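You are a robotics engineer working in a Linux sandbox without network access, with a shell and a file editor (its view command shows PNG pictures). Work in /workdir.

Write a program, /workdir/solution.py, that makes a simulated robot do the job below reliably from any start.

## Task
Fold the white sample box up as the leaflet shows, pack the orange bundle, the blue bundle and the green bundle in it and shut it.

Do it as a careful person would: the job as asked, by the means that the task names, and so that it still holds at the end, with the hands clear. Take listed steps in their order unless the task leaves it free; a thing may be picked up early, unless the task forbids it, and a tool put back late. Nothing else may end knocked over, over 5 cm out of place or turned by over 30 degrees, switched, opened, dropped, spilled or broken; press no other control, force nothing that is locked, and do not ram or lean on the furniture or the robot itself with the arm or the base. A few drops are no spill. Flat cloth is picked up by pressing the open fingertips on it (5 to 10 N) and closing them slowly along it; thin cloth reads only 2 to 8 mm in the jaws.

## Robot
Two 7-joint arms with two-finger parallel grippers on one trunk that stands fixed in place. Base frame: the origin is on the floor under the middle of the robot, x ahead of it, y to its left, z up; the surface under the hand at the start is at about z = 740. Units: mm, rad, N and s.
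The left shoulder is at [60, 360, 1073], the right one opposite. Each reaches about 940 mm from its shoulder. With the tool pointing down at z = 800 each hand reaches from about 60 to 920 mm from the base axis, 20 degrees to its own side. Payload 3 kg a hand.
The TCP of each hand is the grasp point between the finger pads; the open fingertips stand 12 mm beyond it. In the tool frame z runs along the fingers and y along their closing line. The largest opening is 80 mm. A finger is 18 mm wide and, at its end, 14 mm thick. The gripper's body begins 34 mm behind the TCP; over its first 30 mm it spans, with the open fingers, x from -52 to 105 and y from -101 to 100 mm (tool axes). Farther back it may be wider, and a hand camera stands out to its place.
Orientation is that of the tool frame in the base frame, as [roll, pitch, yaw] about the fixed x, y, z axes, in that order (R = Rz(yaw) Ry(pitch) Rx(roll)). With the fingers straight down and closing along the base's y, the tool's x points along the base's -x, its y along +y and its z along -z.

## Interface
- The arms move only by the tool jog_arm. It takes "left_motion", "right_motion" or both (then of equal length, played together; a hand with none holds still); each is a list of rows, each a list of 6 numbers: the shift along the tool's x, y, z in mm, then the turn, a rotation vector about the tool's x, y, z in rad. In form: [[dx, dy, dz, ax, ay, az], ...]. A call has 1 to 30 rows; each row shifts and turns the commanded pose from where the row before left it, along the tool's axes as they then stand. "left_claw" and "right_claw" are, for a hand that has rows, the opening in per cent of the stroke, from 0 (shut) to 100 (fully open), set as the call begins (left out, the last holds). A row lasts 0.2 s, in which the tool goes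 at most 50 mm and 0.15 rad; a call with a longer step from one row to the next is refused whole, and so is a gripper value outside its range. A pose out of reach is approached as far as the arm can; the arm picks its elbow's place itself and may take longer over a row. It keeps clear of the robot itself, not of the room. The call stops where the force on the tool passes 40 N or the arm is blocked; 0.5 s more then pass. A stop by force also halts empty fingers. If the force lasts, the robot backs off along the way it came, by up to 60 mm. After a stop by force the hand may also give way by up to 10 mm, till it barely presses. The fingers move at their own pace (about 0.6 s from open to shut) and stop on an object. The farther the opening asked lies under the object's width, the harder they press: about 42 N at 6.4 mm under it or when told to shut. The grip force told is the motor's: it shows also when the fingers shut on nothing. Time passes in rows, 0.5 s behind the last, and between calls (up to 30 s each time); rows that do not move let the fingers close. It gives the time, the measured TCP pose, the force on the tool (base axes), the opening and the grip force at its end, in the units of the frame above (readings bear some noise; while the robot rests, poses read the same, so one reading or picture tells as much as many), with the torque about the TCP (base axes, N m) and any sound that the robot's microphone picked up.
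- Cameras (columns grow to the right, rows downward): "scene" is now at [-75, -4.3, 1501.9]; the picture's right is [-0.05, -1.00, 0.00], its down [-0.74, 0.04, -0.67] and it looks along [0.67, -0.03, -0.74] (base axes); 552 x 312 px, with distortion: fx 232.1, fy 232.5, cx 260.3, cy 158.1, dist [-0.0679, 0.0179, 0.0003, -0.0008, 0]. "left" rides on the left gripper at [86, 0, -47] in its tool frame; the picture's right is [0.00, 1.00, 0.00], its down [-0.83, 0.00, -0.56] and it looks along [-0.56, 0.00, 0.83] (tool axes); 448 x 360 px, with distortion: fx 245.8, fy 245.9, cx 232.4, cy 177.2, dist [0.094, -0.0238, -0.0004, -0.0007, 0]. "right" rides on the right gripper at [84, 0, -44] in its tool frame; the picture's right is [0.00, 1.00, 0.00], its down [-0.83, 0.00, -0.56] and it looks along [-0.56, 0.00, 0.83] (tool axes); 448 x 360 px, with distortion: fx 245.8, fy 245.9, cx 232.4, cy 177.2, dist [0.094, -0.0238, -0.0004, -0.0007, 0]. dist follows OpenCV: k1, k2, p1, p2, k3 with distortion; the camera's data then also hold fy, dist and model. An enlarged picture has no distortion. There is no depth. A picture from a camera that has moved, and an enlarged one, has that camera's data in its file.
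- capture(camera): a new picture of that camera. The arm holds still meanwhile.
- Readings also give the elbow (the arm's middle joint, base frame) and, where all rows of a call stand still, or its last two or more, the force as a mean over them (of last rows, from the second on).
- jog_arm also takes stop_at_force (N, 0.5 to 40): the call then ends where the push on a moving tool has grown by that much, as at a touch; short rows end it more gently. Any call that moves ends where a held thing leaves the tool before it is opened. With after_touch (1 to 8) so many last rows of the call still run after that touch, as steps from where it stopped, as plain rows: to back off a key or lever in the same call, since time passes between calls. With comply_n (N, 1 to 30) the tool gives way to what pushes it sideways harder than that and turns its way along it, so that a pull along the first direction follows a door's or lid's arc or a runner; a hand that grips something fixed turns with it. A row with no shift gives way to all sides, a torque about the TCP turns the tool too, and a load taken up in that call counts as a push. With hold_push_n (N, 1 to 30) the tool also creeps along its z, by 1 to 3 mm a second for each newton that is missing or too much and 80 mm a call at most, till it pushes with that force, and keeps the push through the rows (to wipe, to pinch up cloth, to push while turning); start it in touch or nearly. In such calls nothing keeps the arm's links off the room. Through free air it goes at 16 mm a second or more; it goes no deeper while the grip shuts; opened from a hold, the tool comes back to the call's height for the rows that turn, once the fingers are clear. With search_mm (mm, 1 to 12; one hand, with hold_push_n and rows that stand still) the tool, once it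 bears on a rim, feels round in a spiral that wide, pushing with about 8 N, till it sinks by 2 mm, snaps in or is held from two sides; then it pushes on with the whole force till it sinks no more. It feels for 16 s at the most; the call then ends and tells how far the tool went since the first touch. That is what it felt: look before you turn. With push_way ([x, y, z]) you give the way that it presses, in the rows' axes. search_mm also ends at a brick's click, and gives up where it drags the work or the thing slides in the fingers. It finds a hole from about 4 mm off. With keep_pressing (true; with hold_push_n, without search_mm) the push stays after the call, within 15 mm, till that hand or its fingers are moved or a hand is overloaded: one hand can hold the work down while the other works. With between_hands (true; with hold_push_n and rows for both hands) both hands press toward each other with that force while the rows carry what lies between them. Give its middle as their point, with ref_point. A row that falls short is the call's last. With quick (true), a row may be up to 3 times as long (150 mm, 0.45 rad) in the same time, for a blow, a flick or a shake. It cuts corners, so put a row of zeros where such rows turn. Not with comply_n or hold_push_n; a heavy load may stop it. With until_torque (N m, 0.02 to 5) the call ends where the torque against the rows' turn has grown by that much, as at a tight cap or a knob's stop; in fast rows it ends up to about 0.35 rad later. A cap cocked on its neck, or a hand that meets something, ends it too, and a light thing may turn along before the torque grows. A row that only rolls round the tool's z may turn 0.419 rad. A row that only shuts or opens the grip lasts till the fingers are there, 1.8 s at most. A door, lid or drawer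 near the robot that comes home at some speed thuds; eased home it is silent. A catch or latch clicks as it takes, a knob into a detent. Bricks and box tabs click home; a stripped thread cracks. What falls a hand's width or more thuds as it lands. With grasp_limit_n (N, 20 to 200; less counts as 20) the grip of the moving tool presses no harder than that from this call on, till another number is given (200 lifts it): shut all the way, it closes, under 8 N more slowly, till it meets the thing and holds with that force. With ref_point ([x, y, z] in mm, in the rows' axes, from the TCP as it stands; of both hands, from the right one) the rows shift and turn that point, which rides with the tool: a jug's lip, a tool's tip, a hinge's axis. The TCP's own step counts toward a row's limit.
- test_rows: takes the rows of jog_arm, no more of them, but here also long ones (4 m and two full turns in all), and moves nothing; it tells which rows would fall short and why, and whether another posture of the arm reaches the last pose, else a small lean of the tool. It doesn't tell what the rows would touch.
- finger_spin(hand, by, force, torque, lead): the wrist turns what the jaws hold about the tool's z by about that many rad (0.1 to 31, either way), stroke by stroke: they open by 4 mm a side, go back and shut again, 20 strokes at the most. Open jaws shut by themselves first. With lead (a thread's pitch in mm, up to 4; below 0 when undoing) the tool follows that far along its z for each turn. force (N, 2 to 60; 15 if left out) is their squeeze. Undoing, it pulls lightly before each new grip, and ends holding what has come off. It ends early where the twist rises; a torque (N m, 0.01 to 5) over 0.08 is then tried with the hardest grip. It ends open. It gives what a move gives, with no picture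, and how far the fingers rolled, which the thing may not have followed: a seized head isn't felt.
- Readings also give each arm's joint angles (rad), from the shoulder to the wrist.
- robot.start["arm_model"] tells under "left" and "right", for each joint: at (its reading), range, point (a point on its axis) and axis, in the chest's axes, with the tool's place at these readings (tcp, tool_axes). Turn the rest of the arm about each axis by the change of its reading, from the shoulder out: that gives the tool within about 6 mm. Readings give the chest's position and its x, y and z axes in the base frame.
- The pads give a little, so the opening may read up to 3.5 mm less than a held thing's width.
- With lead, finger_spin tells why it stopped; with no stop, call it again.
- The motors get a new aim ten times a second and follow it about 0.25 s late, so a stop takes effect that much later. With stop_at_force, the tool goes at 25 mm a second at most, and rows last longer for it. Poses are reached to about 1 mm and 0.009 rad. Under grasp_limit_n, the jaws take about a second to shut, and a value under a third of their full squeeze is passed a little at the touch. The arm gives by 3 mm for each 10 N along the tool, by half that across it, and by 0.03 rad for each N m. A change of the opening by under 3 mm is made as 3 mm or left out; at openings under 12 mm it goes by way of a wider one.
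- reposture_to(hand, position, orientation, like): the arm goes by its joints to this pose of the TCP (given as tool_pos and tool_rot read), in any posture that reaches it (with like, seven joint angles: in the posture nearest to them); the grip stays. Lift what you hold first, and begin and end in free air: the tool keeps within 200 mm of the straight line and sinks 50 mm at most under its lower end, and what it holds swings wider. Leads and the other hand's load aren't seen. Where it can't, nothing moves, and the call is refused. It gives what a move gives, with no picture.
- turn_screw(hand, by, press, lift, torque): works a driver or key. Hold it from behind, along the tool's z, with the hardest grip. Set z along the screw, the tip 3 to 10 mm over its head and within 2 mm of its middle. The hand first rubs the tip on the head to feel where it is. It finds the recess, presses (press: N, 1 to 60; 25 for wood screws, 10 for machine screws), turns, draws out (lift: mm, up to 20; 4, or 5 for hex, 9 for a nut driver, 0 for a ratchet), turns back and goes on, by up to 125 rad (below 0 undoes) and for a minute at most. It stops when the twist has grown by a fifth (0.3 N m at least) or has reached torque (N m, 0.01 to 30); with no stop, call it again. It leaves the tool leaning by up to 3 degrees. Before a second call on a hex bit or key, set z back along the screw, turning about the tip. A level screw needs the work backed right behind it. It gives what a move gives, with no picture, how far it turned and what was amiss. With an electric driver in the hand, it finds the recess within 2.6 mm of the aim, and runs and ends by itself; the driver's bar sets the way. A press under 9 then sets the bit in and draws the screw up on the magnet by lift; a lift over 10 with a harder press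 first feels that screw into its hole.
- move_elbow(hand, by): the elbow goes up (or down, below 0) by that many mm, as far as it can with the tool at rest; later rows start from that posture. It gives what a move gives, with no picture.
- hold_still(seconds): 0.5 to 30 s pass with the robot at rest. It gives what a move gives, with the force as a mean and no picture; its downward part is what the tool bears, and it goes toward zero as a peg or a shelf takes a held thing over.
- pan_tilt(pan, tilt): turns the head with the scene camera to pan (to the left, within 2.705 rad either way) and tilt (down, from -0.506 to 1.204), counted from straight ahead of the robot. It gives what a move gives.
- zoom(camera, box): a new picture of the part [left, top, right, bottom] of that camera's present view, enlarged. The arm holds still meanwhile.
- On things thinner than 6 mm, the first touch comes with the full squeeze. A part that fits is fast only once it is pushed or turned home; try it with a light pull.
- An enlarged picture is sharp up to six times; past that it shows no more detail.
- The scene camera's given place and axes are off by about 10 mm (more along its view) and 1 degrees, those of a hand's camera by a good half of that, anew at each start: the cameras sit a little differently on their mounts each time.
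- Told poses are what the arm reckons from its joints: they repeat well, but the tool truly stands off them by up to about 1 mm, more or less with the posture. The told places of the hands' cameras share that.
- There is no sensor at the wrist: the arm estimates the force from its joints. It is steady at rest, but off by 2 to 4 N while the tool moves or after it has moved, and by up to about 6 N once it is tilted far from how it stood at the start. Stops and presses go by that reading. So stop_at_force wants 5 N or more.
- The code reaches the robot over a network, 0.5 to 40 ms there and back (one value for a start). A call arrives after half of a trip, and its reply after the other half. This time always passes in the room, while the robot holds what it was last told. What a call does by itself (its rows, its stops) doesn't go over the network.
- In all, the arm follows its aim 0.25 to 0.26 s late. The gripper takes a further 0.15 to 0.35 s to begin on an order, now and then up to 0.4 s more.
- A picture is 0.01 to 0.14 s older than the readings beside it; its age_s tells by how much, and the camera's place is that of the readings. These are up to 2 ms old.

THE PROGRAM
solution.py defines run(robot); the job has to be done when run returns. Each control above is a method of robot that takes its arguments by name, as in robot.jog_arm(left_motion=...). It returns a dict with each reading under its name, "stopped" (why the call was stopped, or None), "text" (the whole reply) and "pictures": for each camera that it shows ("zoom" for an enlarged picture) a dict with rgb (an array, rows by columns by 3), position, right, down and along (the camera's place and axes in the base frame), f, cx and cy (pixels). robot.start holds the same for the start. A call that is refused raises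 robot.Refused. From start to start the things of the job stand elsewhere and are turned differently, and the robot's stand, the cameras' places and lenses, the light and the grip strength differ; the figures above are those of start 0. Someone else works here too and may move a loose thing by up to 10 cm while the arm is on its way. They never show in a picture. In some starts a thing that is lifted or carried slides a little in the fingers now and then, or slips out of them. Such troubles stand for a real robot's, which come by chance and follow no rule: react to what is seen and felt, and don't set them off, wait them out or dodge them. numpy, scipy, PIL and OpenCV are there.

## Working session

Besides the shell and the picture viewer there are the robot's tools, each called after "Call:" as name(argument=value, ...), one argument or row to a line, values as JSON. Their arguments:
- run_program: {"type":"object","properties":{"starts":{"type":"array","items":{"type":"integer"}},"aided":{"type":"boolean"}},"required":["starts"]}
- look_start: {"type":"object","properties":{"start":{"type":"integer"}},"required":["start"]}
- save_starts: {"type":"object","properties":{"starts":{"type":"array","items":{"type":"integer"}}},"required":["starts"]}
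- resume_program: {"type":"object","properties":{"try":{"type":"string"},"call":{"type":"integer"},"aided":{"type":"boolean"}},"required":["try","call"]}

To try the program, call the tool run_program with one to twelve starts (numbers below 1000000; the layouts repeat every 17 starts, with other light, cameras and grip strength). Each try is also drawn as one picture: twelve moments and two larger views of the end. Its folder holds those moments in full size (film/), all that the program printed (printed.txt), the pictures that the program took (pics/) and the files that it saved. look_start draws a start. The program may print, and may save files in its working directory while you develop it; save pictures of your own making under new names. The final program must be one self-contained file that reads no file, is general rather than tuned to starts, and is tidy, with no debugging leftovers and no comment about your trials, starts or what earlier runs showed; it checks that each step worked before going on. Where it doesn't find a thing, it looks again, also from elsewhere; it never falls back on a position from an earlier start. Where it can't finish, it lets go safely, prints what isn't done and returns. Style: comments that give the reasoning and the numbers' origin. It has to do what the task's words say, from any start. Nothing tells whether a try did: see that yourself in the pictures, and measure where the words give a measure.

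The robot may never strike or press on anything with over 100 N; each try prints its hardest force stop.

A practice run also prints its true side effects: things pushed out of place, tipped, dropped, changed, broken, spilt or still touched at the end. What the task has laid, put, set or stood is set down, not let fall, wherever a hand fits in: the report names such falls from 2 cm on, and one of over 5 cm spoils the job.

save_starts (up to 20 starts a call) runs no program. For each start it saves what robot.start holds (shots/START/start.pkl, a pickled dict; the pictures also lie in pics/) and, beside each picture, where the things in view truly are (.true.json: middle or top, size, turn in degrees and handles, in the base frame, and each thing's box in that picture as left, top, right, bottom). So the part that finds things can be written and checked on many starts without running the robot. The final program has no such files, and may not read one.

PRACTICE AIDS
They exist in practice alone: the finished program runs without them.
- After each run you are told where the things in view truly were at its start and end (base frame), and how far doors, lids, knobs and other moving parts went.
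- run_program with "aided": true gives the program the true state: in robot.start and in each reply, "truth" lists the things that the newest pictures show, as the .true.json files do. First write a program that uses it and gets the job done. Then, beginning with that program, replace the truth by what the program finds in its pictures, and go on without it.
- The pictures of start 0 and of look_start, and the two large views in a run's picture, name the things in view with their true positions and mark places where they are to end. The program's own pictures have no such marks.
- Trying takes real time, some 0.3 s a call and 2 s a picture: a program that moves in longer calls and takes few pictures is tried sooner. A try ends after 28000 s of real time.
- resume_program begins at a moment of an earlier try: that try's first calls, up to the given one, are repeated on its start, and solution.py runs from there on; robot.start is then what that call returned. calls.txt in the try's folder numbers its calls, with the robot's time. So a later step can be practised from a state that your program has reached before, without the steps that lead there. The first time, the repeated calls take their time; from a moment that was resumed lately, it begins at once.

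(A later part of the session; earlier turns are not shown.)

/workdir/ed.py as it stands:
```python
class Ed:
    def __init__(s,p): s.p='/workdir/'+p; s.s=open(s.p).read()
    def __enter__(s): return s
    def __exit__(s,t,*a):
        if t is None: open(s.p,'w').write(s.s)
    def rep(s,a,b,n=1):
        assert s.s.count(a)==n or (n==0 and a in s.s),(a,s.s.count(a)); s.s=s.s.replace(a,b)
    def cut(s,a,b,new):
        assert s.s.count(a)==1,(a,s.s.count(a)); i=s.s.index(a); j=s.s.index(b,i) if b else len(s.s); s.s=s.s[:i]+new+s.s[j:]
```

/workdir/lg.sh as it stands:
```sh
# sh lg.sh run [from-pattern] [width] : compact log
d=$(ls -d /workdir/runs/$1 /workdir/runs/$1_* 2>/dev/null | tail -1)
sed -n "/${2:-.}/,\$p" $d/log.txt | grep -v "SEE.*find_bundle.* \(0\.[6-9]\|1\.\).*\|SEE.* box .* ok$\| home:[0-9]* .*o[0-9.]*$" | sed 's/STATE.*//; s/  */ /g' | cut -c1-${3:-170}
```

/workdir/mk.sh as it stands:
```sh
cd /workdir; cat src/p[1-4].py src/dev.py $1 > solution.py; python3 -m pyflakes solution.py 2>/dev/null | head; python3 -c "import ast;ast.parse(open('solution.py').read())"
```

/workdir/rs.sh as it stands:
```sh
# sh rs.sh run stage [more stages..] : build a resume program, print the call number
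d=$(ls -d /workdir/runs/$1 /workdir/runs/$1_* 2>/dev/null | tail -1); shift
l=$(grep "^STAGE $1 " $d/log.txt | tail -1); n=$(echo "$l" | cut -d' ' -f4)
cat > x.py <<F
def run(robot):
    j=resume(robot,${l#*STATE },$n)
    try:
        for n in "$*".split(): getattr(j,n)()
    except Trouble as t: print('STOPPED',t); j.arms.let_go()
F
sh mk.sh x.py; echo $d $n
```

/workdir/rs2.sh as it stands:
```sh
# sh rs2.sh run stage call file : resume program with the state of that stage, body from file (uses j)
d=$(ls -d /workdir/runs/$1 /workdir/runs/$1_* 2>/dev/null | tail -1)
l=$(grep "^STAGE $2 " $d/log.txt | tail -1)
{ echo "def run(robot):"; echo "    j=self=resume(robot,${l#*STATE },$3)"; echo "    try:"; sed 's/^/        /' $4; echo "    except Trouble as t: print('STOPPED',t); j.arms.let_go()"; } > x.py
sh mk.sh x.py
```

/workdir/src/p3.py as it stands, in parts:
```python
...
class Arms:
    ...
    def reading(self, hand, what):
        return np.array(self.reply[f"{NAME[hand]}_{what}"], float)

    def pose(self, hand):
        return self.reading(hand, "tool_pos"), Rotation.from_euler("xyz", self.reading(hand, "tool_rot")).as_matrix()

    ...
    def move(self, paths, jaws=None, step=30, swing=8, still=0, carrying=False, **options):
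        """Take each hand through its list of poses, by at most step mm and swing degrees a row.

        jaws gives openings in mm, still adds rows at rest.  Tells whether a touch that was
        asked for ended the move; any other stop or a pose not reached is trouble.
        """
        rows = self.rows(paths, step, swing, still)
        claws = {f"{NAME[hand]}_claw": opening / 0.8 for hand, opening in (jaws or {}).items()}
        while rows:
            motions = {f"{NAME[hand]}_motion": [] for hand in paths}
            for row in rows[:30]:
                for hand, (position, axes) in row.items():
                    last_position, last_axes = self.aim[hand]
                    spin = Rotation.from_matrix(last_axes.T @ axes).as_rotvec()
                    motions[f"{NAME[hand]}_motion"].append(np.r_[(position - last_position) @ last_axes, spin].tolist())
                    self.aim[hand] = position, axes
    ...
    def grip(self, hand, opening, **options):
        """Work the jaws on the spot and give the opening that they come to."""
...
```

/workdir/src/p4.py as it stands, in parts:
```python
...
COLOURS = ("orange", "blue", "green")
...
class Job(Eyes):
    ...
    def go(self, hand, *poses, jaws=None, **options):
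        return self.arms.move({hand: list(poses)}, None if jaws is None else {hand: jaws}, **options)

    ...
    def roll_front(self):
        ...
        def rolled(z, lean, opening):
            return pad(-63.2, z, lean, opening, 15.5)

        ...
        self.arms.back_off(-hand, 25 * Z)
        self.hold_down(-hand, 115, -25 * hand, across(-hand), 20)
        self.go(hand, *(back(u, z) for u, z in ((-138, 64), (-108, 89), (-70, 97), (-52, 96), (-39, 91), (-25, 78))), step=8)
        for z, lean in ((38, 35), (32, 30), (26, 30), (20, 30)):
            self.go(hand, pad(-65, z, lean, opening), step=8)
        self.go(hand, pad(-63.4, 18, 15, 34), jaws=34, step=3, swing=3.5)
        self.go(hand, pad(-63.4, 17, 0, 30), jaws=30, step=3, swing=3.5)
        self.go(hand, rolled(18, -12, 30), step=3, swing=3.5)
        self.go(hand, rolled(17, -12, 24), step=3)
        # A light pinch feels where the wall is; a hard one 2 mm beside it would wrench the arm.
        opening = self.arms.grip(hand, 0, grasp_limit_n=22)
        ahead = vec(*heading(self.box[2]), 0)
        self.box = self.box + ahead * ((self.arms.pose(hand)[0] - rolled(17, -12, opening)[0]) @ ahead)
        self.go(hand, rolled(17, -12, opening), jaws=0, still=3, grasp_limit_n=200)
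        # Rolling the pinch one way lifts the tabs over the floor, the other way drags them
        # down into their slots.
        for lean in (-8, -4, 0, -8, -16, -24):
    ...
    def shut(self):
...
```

```bash
cd /workdir && for d in 054_start11 063_start14 050_start18 050_start21 050_start6 050_start8; do echo "== $d"; sh lg.sh $d "STAGE fold_front" 150 | grep "roll_front\|confirm" | sed -n '13,22p' | cut -d' ' -f1,3-; done; git log --oneline 2>/dev/null | head -3; ls runs/054_start11
```

```text
== 054_start11
#200 roll_front:1248 l F[0 2 8] d[ 1.3 -0.8 3.4] o34.4 LF=92.5 IW=39.5 WT=98.5
#201 roll_front:1249 l F[2 1 4] d[ 1.5 -0.1 2.6] o31.2 LF=91.3 IW=52.7
#202 roll_front:1250 l F[4 0 5] d[ 2.3 -0.4 2.8] o31.2 LF=90.2 IW=58.9
#203 roll_front:1251 l F[-4 1 4] d[ 4.6 -0.9 5. ] o24.0 box=(530,-119,0,1) BW=0.6 IW=80.5 WT=83.0 STOP stopped in row 3 (right hand): the force o
#212 roll_front:1232 l F[1 2 0] d[-0.4 0.4 -0.2] o0.0 r F[-1 2 0] d[-0.4 1.3 -0.4] o80.0
#216 roll_front:1237 l F[1 3 0] d[ 0. 0.3 -0.6] o0.0
#217 roll_front:1238 l F[ 0 2 -1] d[0.6 0.7 0.1] o0.0 IW=107.8
#218 roll_front:1239 l F[ 2 2 -1] d[0.4 1.1 0. ] o0.0
#219 roll_front:1240 l F[ 3 2 -1] d[-0. 1. 0.3] o40.0 box=(537,-119,0,0)
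#220 roll_front:1243 r F[0 0 1] d[ -0.3 0. -10.3] o80.0 box=(536,-119,0,0)
== 063_start14
#197 roll_front:1314 l F[2 1 6] d[ 1.7 -0.4 2.2] o30.8 LF=89.5 IW=54.1 WT=97.4
#198 roll_front:1315 l F[4 1 4] d[ 1.4 -0.2 1.6] o30.8 IW=62.1 FW=88.9
#199 roll_front:1316 l F[7 0 2] d[ 3.7 -0. 1.8] o31.6
#200 roll_front:1318 l F[4 0 4] d[ 3.2 -0. 1.9] o26.6 box=(529,-75,0,0) IW=71.9 WT=90.5
#201 roll_front:1321 l F[-9 3 10] d[-1.7 0. 2.7] o20.6 box=(530,-75,0,0) LF=90.1 IW=95.1 FW=90.5 WT=74.0
#202 roll_front:1325 l F[-7 4 8] d[-2.2 0.2 2. ] o10.8 box=(531,-75,-1,0) IW=110.2 WT=69.8
#203 roll_front:1325 l F[5 2 2] d[2.1 0.2 0.7] o9.6
#204 roll_front:1325 l F[6 0 0] d[ 2. 0.1 -0.1] o9.2 LF=89.6 FW=90.0
#205 roll_front:1325 l F[ 8 -1 5] d[ 2.6 -0.2 1. ] o10.4 box=(530,-75,0,0) BW=0.5 IW=102.1 WT=78.3
#206 roll_front:1325 l F[6 1 6] d[ 2.7 -0.4 2.1] o12.8 box=(530,-75,0,1) IW=99.6 WT=80.8 HEARD click, click
== 050_start18
#208 roll_front:1171 l F[ 0 -1 8] d[1.9 0.2 2.5] o29.9 IW=53.3 FW=88.7 WT=97.0 LS=90.0
#209 roll_front:1172 l F[0 0 8] d[1.6 0.2 2.2] o30.1 IW=61.3
#210 roll_front:1173 l F[-9 6 12] d[-1.5 -0.1 3.1] o12.0 box=(531,-92,-1,0) IW=109.8 FW=90.5 WT=70.3
#211 roll_front:1177 l F[5 3 7] d[ 3.8 -0.2 2.2] o10.6
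#212 roll_front:1177 l F[6 0 3] d[3.8 0. 1.6] o9.4
#213 roll_front:1177 l F[ 6 -1 2] d[3.8 0. 0.7] o9.2 FW=90.0 IW=110.4 WT=69.7
#214 roll_front:1177 l F[ 8 -1 5] d[ 4.8 -0.2 2.8] o10.1 box=(531,-92,-1,1) BW=0.8 IW=103.8 WT=76.6
#215 roll_front:1177 l F[ 6 -1 8] d[ 5.6 -0.1 4.1] o12.4 BW=1.4 IW=99.0 FW=90.5 WT=81.5 HEARD click, click
#216 roll_front:1177 l F[ 7 -2 9] d[ 5.6 -0.1 3.8] o15.4 IW=97.5 WT=83.0
#217 roll_front:1178 l F[1 3 1] d[ 6. -0.1 3.9] o35.4 box=(531,-92,-1,0) BW=0.0 IW=97.0 FW=89.5 WT=82.2
== 050_start21
#206 roll_front:1171 l F[ 2 -1 1] d[1.2 0.2 5.9] o29.4 LF=90.4 IW=47.9 STOP stopped in row 4 (left hand): the held thing left the tool; the comma
#207 roll_front:1171 l F[3 0 6] d[ 1.5 -0. 1.8] o28.5 LF=89.9 IW=53.0
#208 roll_front:1172 l F[ 3 -1 6] d[2. 0.1 2.6] o29.4 IW=59.0
#209 roll_front:1173 l F[-4 1 11] d[0. 0.4 3.9] o18.6 IW=98.8 WT=71.9
#210 roll_front:1177 l F[-3 5 9] d[-0.5 0.3 3.4] o10.6 box=(529,-55,0,0) IW=109.4 WT=70.7
#211 roll_front:1177 l F[ 8 -1 4] d[2.9 0.3 2.2] o9.6
#212 roll_front:1177 l F[ 8 -2 4] d[2.7 0.1 1.4] o9.3 FW=89.9
#213 roll_front:1177 l F[6 0 5] d[ 2.6 -0.4 2. ] o10.2 box=(528,-55,0,0) IW=101.8 FW=90.4 WT=78.6
#214 roll_front:1177 l F[6 0 5] d[ 3.5 -0.3 3.3] o12.8 box=(528,-55,0,1) BW=0.8 IW=100.0 WT=80.5 HEARD click, click
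#215 roll_front:1177 l F[ 6 -2 7] d[ 3.8 -0.6 3.4] o15.7 IW=99.2 WT=81.3
== 050_start6
#192 roll_front:1171 l F[2 0 6] d[1.8 1.6 0.4] o30.7 LF=90.7 IW=53.7
#193 roll_front:1172 l F[ 3 -1 5] d[2.7 1.5 1.3] o30.7 LF=89.9 IW=58.9
#194 roll_front:1173 l F[-7 2 12] d[-0.7 1.8 2.7] o11.9 box=(531,-53,-1,0) IW=110.2 WT=69.9
#195 roll_front:1177 l F[5 3 8] d[4.6 1.6 1.7] o10.5
#196 roll_front:1177 l F[8 1 7] d[4.3 1.8 1. ] o9.4
#197 roll_front:1177 l F[8 0 6] d[3.7 1.5 0.5] o9.2 box=(530,-53,0,0) FW=90.0
#198 roll_front:1177 l F[ 7 -1 5] d[4.3 1.5 1.2] o10.4 IW=102.6 WT=77.7
#199 roll_front:1177 l F[ 5 -2 8] d[4.6 1.5 1.5] o12.7 box=(529,-53,0,0) IW=99.7 WT=80.8 HEARD click, click
#200 roll_front:1177 l F[ 5 -1 7] d[4.5 1.5 1.9] o15.5 box=(529,-53,0,1) BW=0.7 IW=98.8 WT=81.7
#201 roll_front:1178 l F[ 0 -1 -1] d[4.7 1.9 1.6] o35.8 box=(529,-53,0,0) BW=0.0 IW=97.9 FW=89.5 WT=81.2 LB=85.5
== 050_start8
#195 roll_front:1170 l F[ 1 -1 8] d[ 1.7 -0.1 2.9] o34.7 LF=92.6 IW=36.8
#196 roll_front:1171 l F[-1 -1 0] d[1. 0.3 5.3] o29.8 LF=91.6 IW=48.1 WT=97.9 STOP stopped in row 4 (left hand): the held thing left the tool; th
#197 roll_front:1171 l F[2 2 6] d[ 0.6 -0.3 1.5] o28.8 LF=90.9 IW=53.8 WT=98.5
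#198 roll_front:1172 l F[4 3 7] d[1.7 0.2 2.7] o29.8 LF=90.0 IW=58.7
#199 roll_front:1173 l F[7 1 9] d[2.2 0.1 3.1] o27.3 IW=65.6 FW=88.9 WT=95.0
#200 roll_front:1177 l F[0 2 9] d[-0.5 0.1 3.2] o24.5 IW=72.9 FW=89.4 WT=89.3
#201 roll_front:1177 l F[-1 2 5] d[-0.5 -0.1 1.6] o21.7 IW=78.3 FW=88.8 WT=86.2
#202 roll_front:1177 l F[0 0 4] d[-0.8 -0.2 0.9] o18.6 IW=85.2 WT=81.6
#203 roll_front:1177 l F[5 0 6] d[ 2.1 -0.2 3.1] o20.1 IW=87.9 FW=89.7 WT=79.1
#204 roll_front:1177 l F[ 3 2 10] d[ 2.9 -0.1 5.4] o22.6 IW=90.7 FW=90.5 WT=76.6
calls.txt
film
film.png
log.txt
pics
printed.txt
solution.py
states.pkl
```

```bash
cd /workdir && sh lg.sh 050_start8 "STAGE fold_front" 150 | sed -n '18,64p' | cut -d' ' -f1,3- | grep -v "let_go\|home"; grep -n "def rolled" -A48 runs/054_start11/solution.py | sed -n '22,44p'
```

```text
#195 roll_front:1170 l F[ 1 -1 8] d[ 1.7 -0.1 2.9] o34.7 LF=92.6 IW=36.8
#196 roll_front:1171 l F[-1 -1 0] d[1. 0.3 5.3] o29.8 LF=91.6 IW=48.1 WT=97.9 STOP stopped in row 4 (left hand): the held thing left the tool; th
#197 roll_front:1171 l F[2 2 6] d[ 0.6 -0.3 1.5] o28.8 LF=90.9 IW=53.8 WT=98.5
#198 roll_front:1172 l F[4 3 7] d[1.7 0.2 2.7] o29.8 LF=90.0 IW=58.7
#199 roll_front:1173 l F[7 1 9] d[2.2 0.1 3.1] o27.3 IW=65.6 FW=88.9 WT=95.0
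#200 roll_front:1177 l F[0 2 9] d[-0.5 0.1 3.2] o24.5 IW=72.9 FW=89.4 WT=89.3
#201 roll_front:1177 l F[-1 2 5] d[-0.5 -0.1 1.6] o21.7 IW=78.3 FW=88.8 WT=86.2
#202 roll_front:1177 l F[0 0 4] d[-0.8 -0.2 0.9] o18.6 IW=85.2 WT=81.6
#203 roll_front:1177 l F[5 0 6] d[ 2.1 -0.2 3.1] o20.1 IW=87.9 FW=89.7 WT=79.1
#204 roll_front:1177 l F[ 3 2 10] d[ 2.9 -0.1 5.4] o22.6 IW=90.7 FW=90.5 WT=76.6
#205 roll_front:1177 l F[-5 5 15] d[-0.7 -0.1 4.6] o17.1 IW=102.2 WT=78.2 LB=82.1
#206 roll_front:1178 l F[1 1 0] d[-0.5 -0.1 6.5] o36.3 IW=99.4 FW=89.6 WT=79.7
#207 roll_front:1180 l F[ 0 1 -1] d[ 4. 0.1 -6.7] o36.3
#208 roll_front:1181 r F[ 1 -1 -2] d[-1.8 0.3 -8.8] o80.0 RS=90.7
#212 roll_front:1154 l F[-3 0 1] d[-0.5 0.5 -0.6] o0.0 r F[ 0 0 -1] d[ 0.5 0.8 -0.6] o80.0
#213 hold_down:889 r F[-3 -4 10] d[ 0.3 -0.1 3.6] o80.0 IW=98.9 WT=80.2
#214 hold_down:891 r F[-7 -7 24] d[0.4 0. 3.5] o80.0
#216 roll_front:1159 l F[-1 2 1] d[-0.6 0.1 -0.3] o0.0 HEARD click, click
#217 roll_front:1160 l F[-3 1 0] d[-0.3 -0.2 -0.1] o0.0
#218 roll_front:1161 l F[-1 2 2] d[-0.7 -0. 0.2] o0.0
#219 roll_front:1162 l F[-1 2 1] d[-0.2 -0.1 0.4] o40.0 box=(527,-69,0,0)
#220 roll_front:1165 r F[ 0 0 -2] d[ -0.7 -0.5 -11. ] o80.0 box=(527,-70,0,0)
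#221 hold_down:889 r F[-3 -3 6] d[0. 0.2 3.7] o80.0 box=(527,-69,0,0)
#222 hold_down:891 r F[-7 -6 20] d[0.1 0.3 3.6] o80.0
#223 roll_front:1167 l F[-4 1 1] d[-0.9 -0.5 0. ] o40.0 box=(528,-69,0,0)
#224 roll_front:1169 l F[-2 0 2] d[-0.2 -0.5 0.1] o40.0
#225 roll_front:1169 l F[-1 1 0] d[-0.9 -0.7 -0.4] o40.0
#226 roll_front:1169 l F[-2 2 1] d[-0.4 0.3 0. ] o40.0
#227 roll_front:1169 l F[-2 0 0] d[-1.1 0.2 -0.2] o40.0
#228 roll_front:1170 l F[-1 1 1] d[-1. -0. 0.] o34.1
#229 roll_front:1171 l F[0 0 0] d[-0.8 0.3 0.4] o30.1
#230 roll_front:1172 l F[0 2 0] d[-1.1 -0.3 0.2] o30.1
#231 roll_front:1173 l F[-3 2 2] d[-2.4 -0.5 0.6] o12.4 box=(530,-69,-1,0) BW=0.5 FW=90.4 WT=81.3 RB=85.5
#232 roll_front:1177 l F[7 0 0] d[ 2.8 -0.7 0.6] o10.5 box=(530,-69,-1,1) BW=1.0
#233 roll_front:1177 l F[ 8 -2 0] d[ 2.3 -0.5 0.4] o9.6 box=(530,-69,0,1) FW=89.7
#234 roll_front:1177 l F[ 8 -3 -4] d[ 1.5 -0.1 -0.9] o9.3 box=(529,-68,0,1)
#235 roll_front:1177 l F[ 8 -2 1] d[ 3. -0.1 2.2] o10.2 box=(529,-68,0,2) BW=1.9 FW=90.4
#236 roll_front:1177 l F[9 0 3] d[ 3.5 -0.3 2.1] o12.7 box=(529,-68,0,1) BW=1.3 IW=97.8 WT=82.7
#237 roll_front:1177 l F[7 0 4] d[3.4 0. 2.6] o16.1 IW=96.4 WT=84.2
#238 roll_front:1178 l F[ 0 2 -1] d[3.8 0. 4. ] o36.0 box=(529,-68,0,0) BW=0.0 IW=95.2 FW=89.5
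#239 roll_front:1180 l F[-1 0 -1] d[-0.8 0.3 -4.5] o36.0
#240 roll_front:1181 r F[-1 -1 -2] d[-0.3 -1.7 -9.4] o80.0
STAGE call 243 
#250 lift_flap:1042 l F[-1 0 0] d[ 0.3 0.9 -1.9] o0.0 r F[ 0 0 -1] d[ 0.6 0.4 -0.6] o70.1
#251 lift_flap:1042 l F[-2 0 -1] d[0.3 0. 0.5] o0.0
#252 hold_down:889 r F[-4 -2 6] d[1.3 0.3 3.5] o69.8
1247-            self.go(hand, pad(-65, z, lean, opening), step=8)
1248-        self.go(hand, pad(-63.4, 18, 15, 34), jaws=34, step=3, swing=3.5)
1249-        self.go(hand, pad(-63.4, 17, 0, 30), jaws=30, step=3, swing=3.5)
1250-        self.go(hand, rolled(18, -12, 30), step=3, swing=3.5)
1251-        self.go(hand, rolled(17, -12, 24), jaws=0, step=3, still=3)
1252-        # Rolling the pinch one way lifts the tabs over the floor, the other way drags them
1253-        # down into their slots.
1254-        for lean in (-8, -4, 0, -8, -16, -24):
1255-            self.go(hand, rolled(16, lean, float(self.arms.reading(hand, "opening"))), step=1, swing=2, still=1)
1256-        self.arms.grip(hand, 36)
1257-        self.arms.aim[hand] = self.arms.pose(hand)
1258-        self.go(hand, rolled(20, 0, 30), rolled(100, 0, 30))
1259-        self.arms.back_off(-hand, 90 * Z)
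1260-
1261-    def fold_front(self):
1262-        flaps = {"front wall": 90, "wall top": 82, "inner wall": 98, ("ear", 1, -1): 90, ("ear", -1, -1): 90}
1263-
1264-        def done():
1265-            # Each of the two tabs clicks as it goes home.
1266-            locked = self.arms.heard.count("click") >= 2
1267-            if locked:
1268-                self.folds.update(flaps)
1269-            self.look_at_box(() if locked else flaps)
```

```bash
cd /workdir && cat > e1.py <<'E'
from ed import Ed
with Ed('src/p4.py') as e:
    e.cut('''        self.go(hand, rolled(17, -12, 24), step=3)''','''        self.arms.grip(hand, 36)
        self.arms.aim[hand] = self.arms.pose(hand)
        self.go(hand, rolled(20''','''        # The jaws shut by 8 mm at a time and the hand follows, or the near pad would push the box
        # along.  Rocking the pinch back lifts the tabs over the floor, till the walls lie together.
        for lean in (-12, -12, -8, -4, 0, -6, 0, -6, 0, -6, 0):
            opening = self.arms.reading(hand, "opening")
            self.go(hand, rolled(16, lean, max(opening - 4, 9)), jaws=opening - 8 if opening > 20 else 0,
                    step=1.5, swing=2, still=3)
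            if lean == 0 and self.arms.reading(hand, "opening") < 11:
                break
        # Rocking it forward drags them down into their slots.
        for lean in (-8, -16, -24):
            self.go(hand, rolled(16, lean, self.arms.reading(hand, "opening")), step=1, swing=2, still=1)
''')
with Ed('src/p3.py') as e:
    e.rep('''opening / 0.8 for hand''','''float(opening) / 0.8 for hand''')
E
python3 e1.py; sed -n '/def rolled/,/def fold_front/p' src/p4.py | tail -28; sh rs.sh 050_start8 fold_front
```

```text
        self.arms.grip(hand, opening)
        # The holder makes way; the far finger then curls the flap over and down inside while
        # the near one comes to rest against the wall.
        self.arms.back_off(-hand, 25 * Z)
        self.hold_down(-hand, 115, -25 * hand, across(-hand), 20)
        self.go(hand, *(back(u, z) for u, z in ((-138, 64), (-108, 89), (-70, 97), (-52, 96), (-39, 91), (-25, 78))), step=8)
        for z, lean in ((38, 35), (32, 30), (26, 30), (20, 30)):
            self.go(hand, pad(-65, z, lean, opening), step=8)
        self.go(hand, pad(-63.4, 18, 15, 34), jaws=34, step=3, swing=3.5)
        self.go(hand, pad(-63.4, 17, 0, 30), jaws=30, step=3, swing=3.5)
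        self.go(hand, rolled(18, -12, 30), step=3, swing=3.5)
        # The jaws shut by 8 mm at a time and the hand follows, or the near pad would push the box
        # along.  Rocking the pinch back lifts the tabs over the floor, till the walls lie together.
        for lean in (-12, -12, -8, -4, 0, -6, 0, -6, 0, -6, 0):
            opening = self.arms.reading(hand, "opening")
            self.go(hand, rolled(16, lean, max(opening - 4, 9)), jaws=opening - 8 if opening > 20 else 0,
                    step=1.5, swing=2, still=3)
            if lean == 0 and self.arms.reading(hand, "opening") < 11:
                break
        # Rocking it forward drags them down into their slots.
        for lean in (-8, -16, -24):
            self.go(hand, rolled(16, lean, self.arms.reading(hand, "opening")), step=1, swing=2, still=1)
        self.arms.grip(hand, 36)
        self.arms.aim[hand] = self.arms.pose(hand)
        self.go(hand, rolled(20, 0, 30), rolled(100, 0, 30))
        self.arms.back_off(-hand, 90 * Z)

    def fold_front(self):
/workdir/runs/050_start8 177
```

Call:
resume_program(
  try="050_start8",
  call=177,
  aided=true,
)

```text
start 8: the program ran to its end; ended at 356 s after 37 calls; force stops 0; side effects: none; picture: runs/064_start8/film.png
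truly, at the start (base frame, mm): white sample box middle [546.0, -51.0, 741.0], turned -97.0 degrees; orange bundle middle [668.0, 172.0, 748.0], turned -4.0 degrees; white sample box inside top [547.0, -52.0, 743.0], turned -97.0 degrees; blue bundle middle [583.0, -313.0, 748.0], turned -5.0 degrees; green bundle middle [594.0, 245.0, 748.0], turned -3.0 degrees; wire staple middle [595.0, -405.0, 757.0], turned -90.0 degrees; wire staple middle [550.0, -405.0, 757.0], turned -90.0 degrees; white sample box right back ear middle [613.0, -214.0, 741.0], turned to 0.0 degrees (shut 90.0, open 0.0); wire staple middle [640.0, -405.0, 757.0], turned -90.0 degrees; white sample box right side middle [526.0, -203.0, 741.0], turned to 0.0 degrees (shut 90.0, open 0.0); black thumb nut middle [600.0, 358.0, 747.0], turned -90.0 degrees; white sample box right lid wing middle [700.0, -214.0, 741.0], turned to 0.0 degrees (shut 90.0, open 0.0); white sample box left side middle [565.0, 101.0, 741.0], turned to 0.0 degrees (shut 90.0, open 0.0); black thumb nut middle [670.0, 358.0, 747.0], turned -90.0 degrees; white sample box right front ear middle [439.0, -192.0, 741.0], turned to -0.0 degrees (shut 90.0, open 0.0); white sample box left front ear middle [478.0, 112.0, 741.0], turned to -0.0 degrees (shut 90.0, open 0.0)
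truly, at the end (base frame, mm): white sample box middle [526.0, -70.0, 742.0], turned -90.0 degrees; orange bundle middle [668.0, 172.0, 748.0], turned -4.0 degrees; white sample box inside top [528.0, -70.0, 743.0], turned -90.0 degrees; blue bundle middle [583.0, -313.0, 748.0], turned -5.0 degrees; green bundle middle [594.0, 245.0, 748.0], turned -3.0 degrees; wire staple middle [550.0, -405.0, 757.0], turned -90.0 degrees; wire staple middle [595.0, -405.0, 757.0], turned -90.0 degrees; scrap tray middle [490.0, 460.0, 752.0], turned -90.0 degrees; wire staple middle [640.0, -405.0, 757.0], turned -90.0 degrees; black thumb nut middle [600.0, 358.0, 747.0], turned -90.0 degrees; notched rail middle [520.0, -605.0, 753.0], turned -90.0 degrees; clamp bar middle [670.0, 415.0, 744.0], turned 0.0 degrees; black thumb nut middle [670.0, 358.0, 747.0], turned -90.0 degrees; white sample box right side middle [526.0, -196.0, 768.0], turned to 90.7 degrees (shut 90.0, open 0.0); long squeegee middle [663.0, 590.0, 768.0], turned -90.0 degrees; white sample box right back ear middle [587.0, -167.0, 768.0], turned to 85.6 degrees (shut 90.0, open 0.0)
truly, parts that move: white sample box right back ear turns from 90 (shut) to 0 (open) degrees: 0 at the start, -62.9 to 147.6 on the way, 85.6 at the end; white sample box right side turns from 90 (shut) to 0 (open) degrees: 0 at the start, 0 to 156.1 on the way, 90.7 at the end; white sample box right lid wing turns from 90 (shut) to 0 (open) degrees: 0 at the start, 0 to 0.1 on the way, 0.1 at the end; white sample box left side turns from 90 (shut) to 0 (open) degrees: 0 at the start, 0 to 154.6 on the way, 90.7 at the end; white sample box right front ear turns from 90 (shut) to 0 (open) degrees: -0 at the start, -63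 to 147.4 on the way, 89.6 at the end; white sample box left front ear turns from 90 (shut) to 0 (open) degrees: -0 at the start, -58 to 148.4 on the way, 89.6 at the end; white sample box left lid wing turns from 90 (shut) to 0 (open) degrees: 0 at the start, 0 to 0.1 on the way, 0.1 at the end; white sample box left back ear turns from 90 (shut) to 0 (open) degrees: 0 at the start, -58 to 147.4 on the way, 83.4 at the end
```

```bash
cd /workdir && sh lg.sh 064 . 150 | tail -20 | cut -d' ' -f1,3-
```

```text
#193 roll_front:1312 l F[-6 0 9] d[-0.8 0.3 3.4] o40.0 WT=81.5
#194 roll_front:1312 l F[-7 0 15] d[-0.6 0.5 6.1] o40.3 WT=83.8 IW=15.6
#195 roll_front:1312 l F[-4 1 11] d[0.6 1. 3.7] o40.6 LF=93.7 WT=97.0 IW=17.7 LS=90.5
#196 roll_front:1313 l F[ 0 1 10] d[2.1 1. 3.7] o34.4 LF=92.7 IW=35.8 WT=98.5
#197 roll_front:1314 l F[ 0 -1 1] d[2.6 0.9 3.8] o31.0 LF=91.2 IW=49.2 WT=97.9 STOP stopped in row 5 (left hand): the held thing left the tool; t
#198 roll_front:1314 l F[ 3 -1 2] d[2. 0.9 2. ] o30.4 LF=90.1 IW=51.7 STOP stopped in row 2 (left hand): the held thing left the tool; the comman
#199 roll_front:1314 l F[3 2 5] d[1. 0.9 0.9] o30.1 IW=53.2
#200 roll_front:1315 l F[4 2 5] d[ 1.6 -0. 2.2] o30.4 IW=59.3 FW=90.2
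#201 roll_front:1320 l F[ 3 2 10] d[1.6 0.3 3.7] o27.9 LF=89.6 IW=65.4 FW=88.9 WT=95.1
#202 roll_front:1320 l F[ 5 1 10] d[ 2.1 -0.1 3.2] o26.7 IW=71.7 WT=90.6
#203 roll_front:1320 l F[ 4 -1 5] d[ 0.4 -0.1 2. ] o22.0 IW=83.5 WT=82.7
#204 roll_front:1320 l F[3 0 5] d[-0.1 -0.1 1.3] o15.5 IW=100.6 WT=72.3
#205 roll_front:1320 l F[ 6 -1 2] d[0.8 0. 0.6] o9.3 FW=90.0 IW=109.7 WT=70.4
#206 roll_front:1326 l F[ 7 -2 2] d[ 2.3 -0.2 1.3] o10.8 IW=101.0 WT=79.4
#207 roll_front:1326 l F[ 5 -1 4] d[ 2.4 -0.3 2.1] o13.3 box=(526,-69,0,0) IW=100.0 WT=80.4 HEARD click, click
#208 roll_front:1326 l F[5 0 6] d[ 2.6 -0.1 3.1] o16.4 IW=98.5 WT=82.0
#209 roll_front:1327 l F[0 1 0] d[ 2.7 -0.1 4.5] o36.3 IW=97.1 FW=89.5
#210 roll_front:1329 l F[ 0 0 -1] d[ 0.4 -0.1 -5.4] o36.3
#211 roll_front:1330 r F[ 1 0 -2] d[-1.5 -1. -8.9] o80.0 box=(526,-70,0,0) RS=90.7
#213 home:681 l F[1 0 0] d[-0.6 -0.4 1.3] o36.3 RF=89.6
```

```bash
cd /workdir; sh lg.sh 054_start10 "STAGE shut" 170 | sed -n '16,60p' | cut -d' ' -f1,3- | grep -v "let_go\|home"; sed -n '/def close_lid/,/def centre_box/p;/def shut/,/^def run/p' src/p4.py
```

```text
#362 tuck_in:1417 l F[-2 0 -3] d[ 4.8 -1. -0.1] o36.0 or=(532,25,751,-89,0) LID=56.3 LB=90.0
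#363 tuck_in:1418 l F[-1 1 -2] d[-0.5 0.8 0.5] o0.0 box=(528,26,1,0)
#364 tuck_in:1420 l F[-7 0 2] d[-1.8 0.2 1.5] o0.0 box=(528,25,0,0) or=(531,25,751,-90,0) bl=(535,25,767,90,0) gr=(532,25,783,-90,0) TK=92.2 LID=63.1 BW=85.6 RB=89.4
#365 tuck_in:1422 l F[-7 2 3] d[-1.3 0.4 1.4] o0.0 r F[8 0 2] d[ 1.4 -1.8 -0.5] o62.6 box=(527,25,0,0) TK=93.4 LID=68.3
#366 tuck_in:1422 l F[-5 2 2] d[-1.4 0.4 0.7] o0.0 r F[ 4 -2 0] d[ 1. -1.8 -0.7] o62.3 box=(527,25,-1,0) LID=72.3
#367 tuck_in:1422 l F[-5 2 9] d[-1.2 0.1 3.7] o0.0 r F[ 6 -1 5] d[ 2.1 -1.7 1.1] o61.6 or=(531,25,751,-91,0)
#368 tuck_in:1422 l F[-5 1 5] d[-1.3 -0.9 3.9] o0.0 r F[7 0 9] d[ 2.9 -1.2 3.4] o61.6 TK=94.4 LID=71.5 BW=86.2
#369 tuck_in:1423 r F[10 0 17] d[ 3.9 -1.4 8.4] o62.3 TK=96.6 LID=69.5 BW=87.9 IW=96.8
#370 tuck_in:1424 l F[ 0 0 -3] d[0.3 1.2 0.6] o0.0 LID=68.6 BW=88.7 TK=97.2 LB=89.5
#371 tuck_in:1425 r F[ 9 -2 31] d[ 6. -1.4 15.6] o62.6 BW=89.2 WT=83.4 IW=95.8
#372 tuck_in:1426 hold_still LID=68.0 WT=85.4 IW=93.8
#373 tuck_in:1427 r F[ 0 1 -2] d[ 0.2 -2.2 -1.6] o61.6 box=(522,25,-2,0) or=(526,25,751,-92,0) bl=(530,25,767,88,0) gr=(527,25,783,-92,0) TK=56.8 LID=38.0 LB=87.1
#374 tuck_in:1427 r F[ 0 -1 -2] d[ 0.2 0.3 -0.4] o61.6
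#375 press_lid:1434 l F[ 0 -1 0] d[ 0.3 -0.8 0.7] o0.0 BW=48.5
#376 press_lid:1436 l F[-1 0 -1] d[0.6 0.1 0.6] o0.0
#377 press_lid:1437 hold_still
#378 press_lid:1438 l F[-1 1 -1] d[ 0.7 0.1 -0. ] o0.0
#379 press_lid:1439 l F[ 0 1 -1] d[-0.9 -0.4 0.8] o0.0
 shut:1488 fit_folds LID 77.0(38.0) 0.13
 measure:850 fit_folds BW 30.0(48.5) LID 57.0(38.0) TK 50.0(56.8) LW 96.0(97.2) 0.58
 measure:850 fit_folds BW 30.0(48.5) LID 57.0(38.0) TK 50.0(56.8) LW 96.0(97.2) 0.56
#386 raise_lid:1386 l F[-2 0 -2] d[ 0.3 -0. 1.1] o79.6 r F[-1 1 -4] d[0.9 0.6 1. ] o31.7 RB=87.2
#387 hold_down:925 r F[-1 1 0] d[1.2 1.1 2.1] o31.7
#388 hold_down:927 r F[-1 -3 20] d[1.3 1.2 1.9] o31.7
 confirm_box box [531.8 24.6 -2.5] 0.22 err [ 9.3 -0.9 -0.5] BAD
PRINT trying to shut the lid: the box has been moved
 shut:1488 fit_folds LID 77.0(38.0) 0.13
 measure:850 fit_folds BW 30.0(48.5) LID 57.0(38.0) TK 50.0(56.8) LW 96.0(97.2) 0.62
 measure:850 fit_folds BW 30.0(48.5) LID 57.0(38.0) TK 50.0(56.8) LW 96.0(97.2) 0.60
#401 raise_lid:1386 l F[-1 -1 -2] d[-0.9 0. -0.2] o79.6 r F[-1 0 -3] d[-1.6 -0.4 -0.9] o31.7
#402 hold_down:925 r F[-2 0 4] d[-1.3 0. 0.8] o31.7 FW=90.0
#403 hold_down:927 r F[-2 -3 20] d[-0.9 0. 0.7] o31.7
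 confirm_box box [532.3 23.5 -2. ] 0.22 err [ 9.8 -1. 0. ] BAD
PRINT trying to shut the lid: the box has been moved
    def close_lid(self):
        """Take the lid on from wherever it stands."""
        hand = self.near_hand
        if self.folds["back wall"] < 10:
            self.mend_flaps()
        if self.folds["back wall"] < 75 or self.folds["lid"] < 50:
            self.raise_lid(hand)
        if self.folds["lid"] < 76:
            self.tuck_in(hand)
        self.press_lid(hand)

    def centre_box(self):
    def shut(self):
        def centred():
            self.look_at_box()
            return abs(self.box[1]) < 65

        def done():
            self.folds.update({"back wall": 87.5, "lid": 92, "tuck": 88})
            self.look_at_box(LID_PANELS)
            self.folds, clearness = fit_folds(self.zoom_on_box(["floor"]), self.box, self.folds, (["lid"], range(70, 96)))
            if clearness < 0.5:
                clearness = self.measure((["back wall", "lid"], LID_STATES), (["tuck"], (48, 56)), (LID_PANELS[3:], [96]))
            if clearness < 0.25:
                raise Trouble("the lid is not to be seen")
            # Level is 180 degrees, and the picture tells it to within 2.
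            return self.folds["back wall"] + self.folds["lid"] > 175

        if not centred():
            self.attempt(self.centre_box, centred, "slide the box to the middle")
        self.folds.update({"back wall": 0, "lid": 0})
        self.attempt(self.close_lid, done, "shut the lid")


def run(robot):
```

```bash
cd /workdir && for d in runs/063_* runs/061*; do grep "tuck_in" $d/log.txt | sed 's/  */ /g' | tail -5 | awk 'NR==1||NR==3{match($0,/d\[[^]]*\]/); printf "%s ", substr($0,RSTART,RLENGTH)}'; echo; done; cat > b.py <<'E'
self.packed=list(COLOURS)
oa=Job.attempt
def attempt(s,a,d,w):
    if w=='shut the lid': d()
    return oa(s,a,d,w)
Job.attempt=attempt
self.folds.update({"back wall": 48, "lid": 38}); self.shut()
E
sh rs2.sh 054_start10 shut 381 b.py; sed -n '380,383p' runs/054_start10/calls.txt | cut -c1-100
```

```text
d[ 2.5 -0.7 3.9] d[ 1.7 -0.5 1.4] 
d[2.7 0.2 4.6] d[0.9 0.3 2.2] 
d[1.7 0.7 4.2] d[0.7 0.3 2.6] 
d[ 2.7 -0.8 4. ] d[ 0.7 -0.2 1.6] 
d[ 0.8 -0.6 3.7] d[-0.1 -0.9 2.3] 
d[-0.1 -0.5 -0.9]  
d[1.8 0.4 4.6] d[0.3 0.3 1.6] 
380 609.2 s jog_arm
381 610.3 s reposture_to
382 613.4 s reposture_to
383 613.4 s zoom
```

Call:
resume_program(
  try="054_start10",
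  call=381,
  aided=true,
)

```text
start 10: the program ran to its end; ended at 713 s after 59 calls; force stops 0; side effects: none; picture: runs/065_start10/film.png
truly, at the start (base frame, mm): white sample box middle [591.0, 33.0, 741.0], turned -94.0 degrees; orange bundle middle [690.0, 269.0, 748.0], turned 0.0 degrees; white sample box inside top [592.0, 33.0, 743.0], turned -94.0 degrees; blue bundle middle [639.0, -231.0, 748.0], turned 1.0 degrees; green bundle middle [686.0, 350.0, 748.0], turned 8.0 degrees; white sample box right back ear middle [668.0, -125.0, 741.0], turned to 0.0 degrees (shut 90.0, open 0.0); white sample box right side middle [581.0, -120.0, 741.0], turned to 0.0 degrees (shut 90.0, open 0.0); white sample box right lid wing middle [756.0, -119.0, 741.0], turned to 0.0 degrees (shut 90.0, open 0.0); wire staple middle [645.0, -305.0, 757.0], turned -90.0 degrees; wire staple middle [690.0, -305.0, 757.0], turned -90.0 degrees; wire staple middle [600.0, -305.0, 757.0], turned -90.0 degrees; white sample box right front ear middle [494.0, -114.0, 741.0], turned to -0.0 degrees (shut 90.0, open 0.0); white sample box left front ear middle [513.0, 191.0, 741.0], turned to -0.0 degrees (shut 90.0, open 0.0); white sample box back wall middle [679.0, 28.0, 741.0], turned to -0.0 degrees (shut 90.0, open 0.0); white sample box left side middle [600.0, 186.0, 741.0], turned to 0.0 degrees (shut 90.0, open 0.0); white sample box lid middle [761.0, 22.0, 741.0], turned to -0.0 degrees (shut 90.0, open 0.0)
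truly, at the end (base frame, mm): white sample box middle [521.0, 25.0, 741.0], turned -92.0 degrees; orange bundle middle [523.0, 23.0, 751.0], turned -90.0 degrees; white sample box inside top [523.0, 25.0, 743.0], turned -92.0 degrees; blue bundle middle [526.0, 23.0, 767.0], turned 90.0 degrees; green bundle middle [524.0, 23.0, 783.0], turned -89.0 degrees; notched rail middle [570.0, -505.0, 753.0], turned -90.0 degrees; wire staple middle [600.0, -305.0, 757.0], turned -90.0 degrees; scrap tray middle [540.0, 560.0, 752.0], turned -90.0 degrees; black thumb nut middle [650.0, 458.0, 747.0], turned -90.0 degrees; wire staple middle [645.0, -305.0, 757.0], turned -90.0 degrees; wire staple middle [690.0, -305.0, 757.0], turned -90.0 degrees; black thumb nut middle [720.0, 458.0, 747.0], turned -90.0 degrees; clamp bar middle [720.0, 515.0, 744.0], turned 0.0 degrees; white sample box left lid wing middle [529.0, 146.0, 776.0], turned to 92.6 degrees (shut 90.0, open 0.0); white sample box left side middle [525.0, 151.0, 768.0], turned to 90.5 degrees (shut 90.0, open 0.0); black thumb nut middle [790.0, 458.0, 747.0], turned -90.0 degrees
truly, parts that move: white sample box right back ear turns from 90 (shut) to 0 (open) degrees: 0 at the start, 0 to 98.3 on the way, 89.5 at the end; white sample box right side turns from 90 (shut) to 0 (open) degrees: 0 at the start, 0 to 90.5 on the way, 90.5 at the end; white sample box right lid wing turns from 90 (shut) to 0 (open) degrees: 0 at the start, 0 to 96.4 on the way, 92.3 at the end; white sample box right front ear turns from 90 (shut) to 0 (open) degrees: -0 at the start, -0 to -0 on the way, -0 at the end; white sample box left front ear turns from 90 (shut) to 0 (open) degrees: -0 at the start, -0 to -0 on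 the way, -0 at the end; white sample box back wall turns from 90 (shut) to 0 (open) degrees: -0 at the start, -0 to 90.5 on the way, 87.6 at the end; white sample box left side turns from 90 (shut) to 0 (open) degrees: 0 at the start, 0 to 90.5 on the way, 90.5 at the end; white sample box lid turns from 90 (shut) to 0 (open) degrees: -0 at the start, -0 to 92 on the way, 92 at the end
While trying to shut the lid: left hand out of reach, approached as far as the arm can: row 8 (row 8: the arm would meet the other arm; short by 12.0 mm and 0.07 rad)
```

```bash
cd /workdir; sh lg.sh 065 . 200 | cut -d' ' -f1,3- | grep -v "home" | head -60
```

```text
#382 picture:779 capture box=(522,25,-2,0) or=(526,25,751,-92,0) bl=(530,25,767,88,0) gr=(527,25,783,-92,0) LW=96.9 LS=90.0 RW=96.2
STAGE call 382 
 shut:1598 fit_folds LID 77.0(None) 0.13
 measure:892 fit_folds BW 45.0(None) TK 56.0(None) LW 96.0(96.9) 0.60
 measure:892 fit_folds BW 45.0(None) TK 56.0(None) LW 96.0(96.9) 0.61
#387 raise_lid:1488 l F[ 0 0 -2] d[0.9 1.3 1.1] o79.6 r F[ 0 1 -4] d[-0.2 -0.1 -0.3] o31.7 WT=85.4 RS=90.1 TK=56.8 IW=93.8 FW=89.5 RB=87.2 LID=38.0 LB=87.1 BW=48.5
#388 hold_down:968 r F[-1 1 5] d[0.2 0.1 1.9] o31.7
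#389 hold_down:970 r F[-2 2 22] d[0.3 0.1 1.7] o31.7
#391 raise_lid:1492 l F[ 0 1 -2] d[0.4 1.3 1.1] o79.6
#392 raise_lid:1493 l F[-1 3 -2] d[1.9 1. 1.1] o2.9 TK=54.9 LID=37.3
#393 raise_lid:1495 l F[ 0 4 -4] d[50. -0.8 21. ] o2.9 box=(523,25,-2,0) TK=44.8 LID=40.9 RB=88.5 LB=88.4 SHORT left row 8 (row 8: the arm would meet the other arm; short by 12.0 mm and 0.07 rad)
PRINT trying to shut the lid: left hand out of reach, approached as far as the arm can: row 8 (row 8: the arm would meet the other arm; short by 12.0 mm and 0.07 rad)
#394 let_go:674 l F[ 0 0 -2] d[-0.1 -1.1 0.3] o18.7 TK=49.4
#395 let_go:675 l F[-1 0 -2] d[ 0.6 0.1 -0.2] o18.7 RB=87.3 TK=50.8 BW=49.3 LID=38.4
#396 let_go:676 l F[-2 0 -1] d[-0.6 0.2 0. ] o18.7 LB=87.1
#397 let_go:674 r F[-2 0 19] d[ 0.4 -0.6 -0.1] o46.1
#398 let_go:675 r F[ 0 0 -4] d[ 0.3 -0.4 -8. ] o47.5
#399 let_go:676 r F[-1 2 -4] d[-0.4 1.1 0.8] o47.5
 shut:1598 fit_folds LID 77.0(38.4) 0.15
 measure:892 fit_folds BW 45.0(49.3) TK 56.0(50.8) LW 96.0(96.9) 0.69
 measure:892 fit_folds BW 45.0(49.3) TK 56.0(50.8) LW 96.0(96.9) 0.71
#405 raise_lid:1488 l F[-1 1 -2] d[0.2 0.2 0. ] o79.6 r F[ 0 2 -4] d[-0.2 -0.3 0.8] o31.7
#406 hold_down:968 r F[-2 1 -1] d[-0.8 -0.3 1.3] o31.7
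#407 hold_down:970 r F[-4 -4 20] d[-0.3 -0.3 1.1] o31.7 FW=90.0
#409 raise_lid:1492 l F[ 0 0 -2] d[ 0.3 -0.6 0.2] o79.6
#410 raise_lid:1493 l F[-2 0 -3] d[0.7 0.1 0.4] o2.9 TK=53.0 LID=32.7
#411 raise_lid:1495 l F[ 2 4 -2] d[2.3 0.7 1.9] o2.9 box=(522,26,-2,1) or=(525,26,752,-92,1) bl=(529,26,769,88,1) gr=(525,26,784,-91,1) TK=40.5 FW=90.5 LID=36.6 RB=89.5 LB=89.5
#412 raise_lid:1496 r F[-3 1 -7] d[ 0.9 -0.6 -9.2] o31.7 box=(509,27,2,0) or=(511,25,751,-86,0) bl=(515,26,767,94,0) gr=(512,26,783,-86,0) TK=45.0 FW=89.5 LID=45.2 RB=88.9 LB=88.9
#413 raise_lid:1497 r F[-1 0 -3] d[ 0.2 -0.6 0.2] o61.6 box=(506,27,3,0) or=(509,25,751,-86,0) bl=(513,26,767,94,0) gr=(510,25,783,-85,0) LID=48.0 BW=74.5
 0.48 [-16.8 1.8 5.3]
#415 raise_lid:1503 l F[ 1 -3 15] d[ 1.4 -1.6 7.4] o4.0 LIM5:0.15 gr=(510,26,783,-85,0) LW=93.2 TK=48.9 LID=56.9 LB=99.1 BW=77.4 RW=92.7
#416 tuck_in:1522 r F[1 1 2] d[-0. -0.3 2.1] o61.6 box=(507,27,2,0) or=(510,26,751,-86,0) bl=(514,26,767,94,0) gr=(511,26,783,-86,0) LID=57.4 BW=79.0 TK=44.6 RB=98.3
#417 tuck_in:1522 r F[0 1 2] d[-0. 0.7 -0.2] o61.6 box=(508,27,2,0) TK=43.9 RB=97.8 LB=98.2
#418 tuck_in:1523 r F[ 4 0 16] d[1.6 0.4 5.6] o63.4 box=(508,28,2,0) or=(511,26,751,-86,0) bl=(515,26,767,94,0) gr=(512,26,783,-86,0) LID=57.9 BW=79.7 LW=92.6 RB=97.1 TK=42.1 LB=97.4
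#419 tuck_in:1524 l F[-1 0 -4] d[-4.5 -1.2 4.5] o36.0 LIM5:0.15 LID=58.6 BW=81.5 RB=96.5 TK=45.6 LS=90.5 LB=96.6
#420 tuck_in:1525 l F[-2 0 -4] d[ 5.9 1.3 -2.7] o36.0 LID=59.1 BW=82.5
#421 tuck_in:1526 l F[-1 0 -1] d[-0.2 -0.7 -0.1] o0.0 BW=83.1 RB=89.3 LB=89.3
#422 tuck_in:1529 l F[-7 3 4] d[-1.9 -1.1 0.4] o0.0 box=(520,25,0,0) or=(521,24,751,-88,0) bl=(525,24,767,92,0) gr=(522,24,783,-88,0) TK=99.9 LID=67.0 BW=84.2
#423 tuck_in:1531 l F[-7 4 2] d[-2.3 -0.8 0.8] o0.0 r F[ 6 -2 2] d[ 2.6 -1.1 -0.2] o62.3 box=(522,25,0,0) or=(523,23,751,-89,0) bl=(527,24,767,91,0) gr=(525,23,783,-88,0) TK=108.2 LID=71.4 BW=85.
#424 tuck_in:1531 l F[-6 0 0] d[-2.1 -0.6 0.5] o0.0 r F[6 1 1] d[ 2.7 -0.7 -0. ] o62.6 box=(523,25,-1,0) or=(524,23,751,-89,0) bl=(528,24,767,91,0) gr=(525,24,783,-89,0) LID=74.9 BW=85.7
#425 tuck_in:1531 l F[-6 1 1] d[-1.9 -0.8 0. ] o0.0 r F[4 0 3] d[ 2.4 -0.7 -0. ] o62.3 gr=(526,23,783,-89,0) TK=104.3 LID=77.6
#426 tuck_in:1531 l F[-4 1 0] d[-1.4 -0.7 0.6] o0.0 r F[5 0 1] d[ 1.9 -1. -0. ] o62.3 box=(522,25,-1,0) or=(523,23,751,-90,0) bl=(527,23,767,91,0) gr=(525,23,783,-89,0) TK=94.7 LID=79.9 BW=86.4
#427 tuck_in:1532 r F[6 2 3] d[1.9 0. 1.7] o61.9 bl=(527,24,767,91,0)
#428 tuck_in:1533 l F[ 0 0 -2] d[-0.5 -1.1 -0. ] o0.0 bl=(527,23,767,90,0)
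#429 tuck_in:1534 r F[2 0 2] d[0.6 0.1 0.4] o61.6 LID=87.9 BW=87.8 TK=91.2
#430 tuck_in:1535 hold_still
#431 tuck_in:1536 r F[ 0 1 -2] d[-0.8 -0.4 -0.1] o61.6 box=(521,25,-1,0) or=(522,23,751,-90,0) bl=(526,23,767,90,0) gr=(524,23,783,-89,0) TK=90.6 LID=88.4 BW=87.3
#432 press_lid:1543 l F[-1 1 -1] d[-0.8 -1.6 -0.4] o0.0
#433 press_lid:1545 l F[-1 -1 1] d[-0.9 -1.6 -0.4] o0.0 box=(521,25,-2,0) LID=92.0 TK=87.7
#434 press_lid:1546 hold_still or=(523,23,751,-90,0)
#435 press_lid:1547 l F[ 0 0 -3] d[-0.9 -0.6 -1. ] o0.0
#436 press_lid:1548 l F[-1 1 0] d[ 0.2 -0.3 -0.1] o0.0
 shut:1598 fit_folds LID 92.0(92.0) 0.91
```

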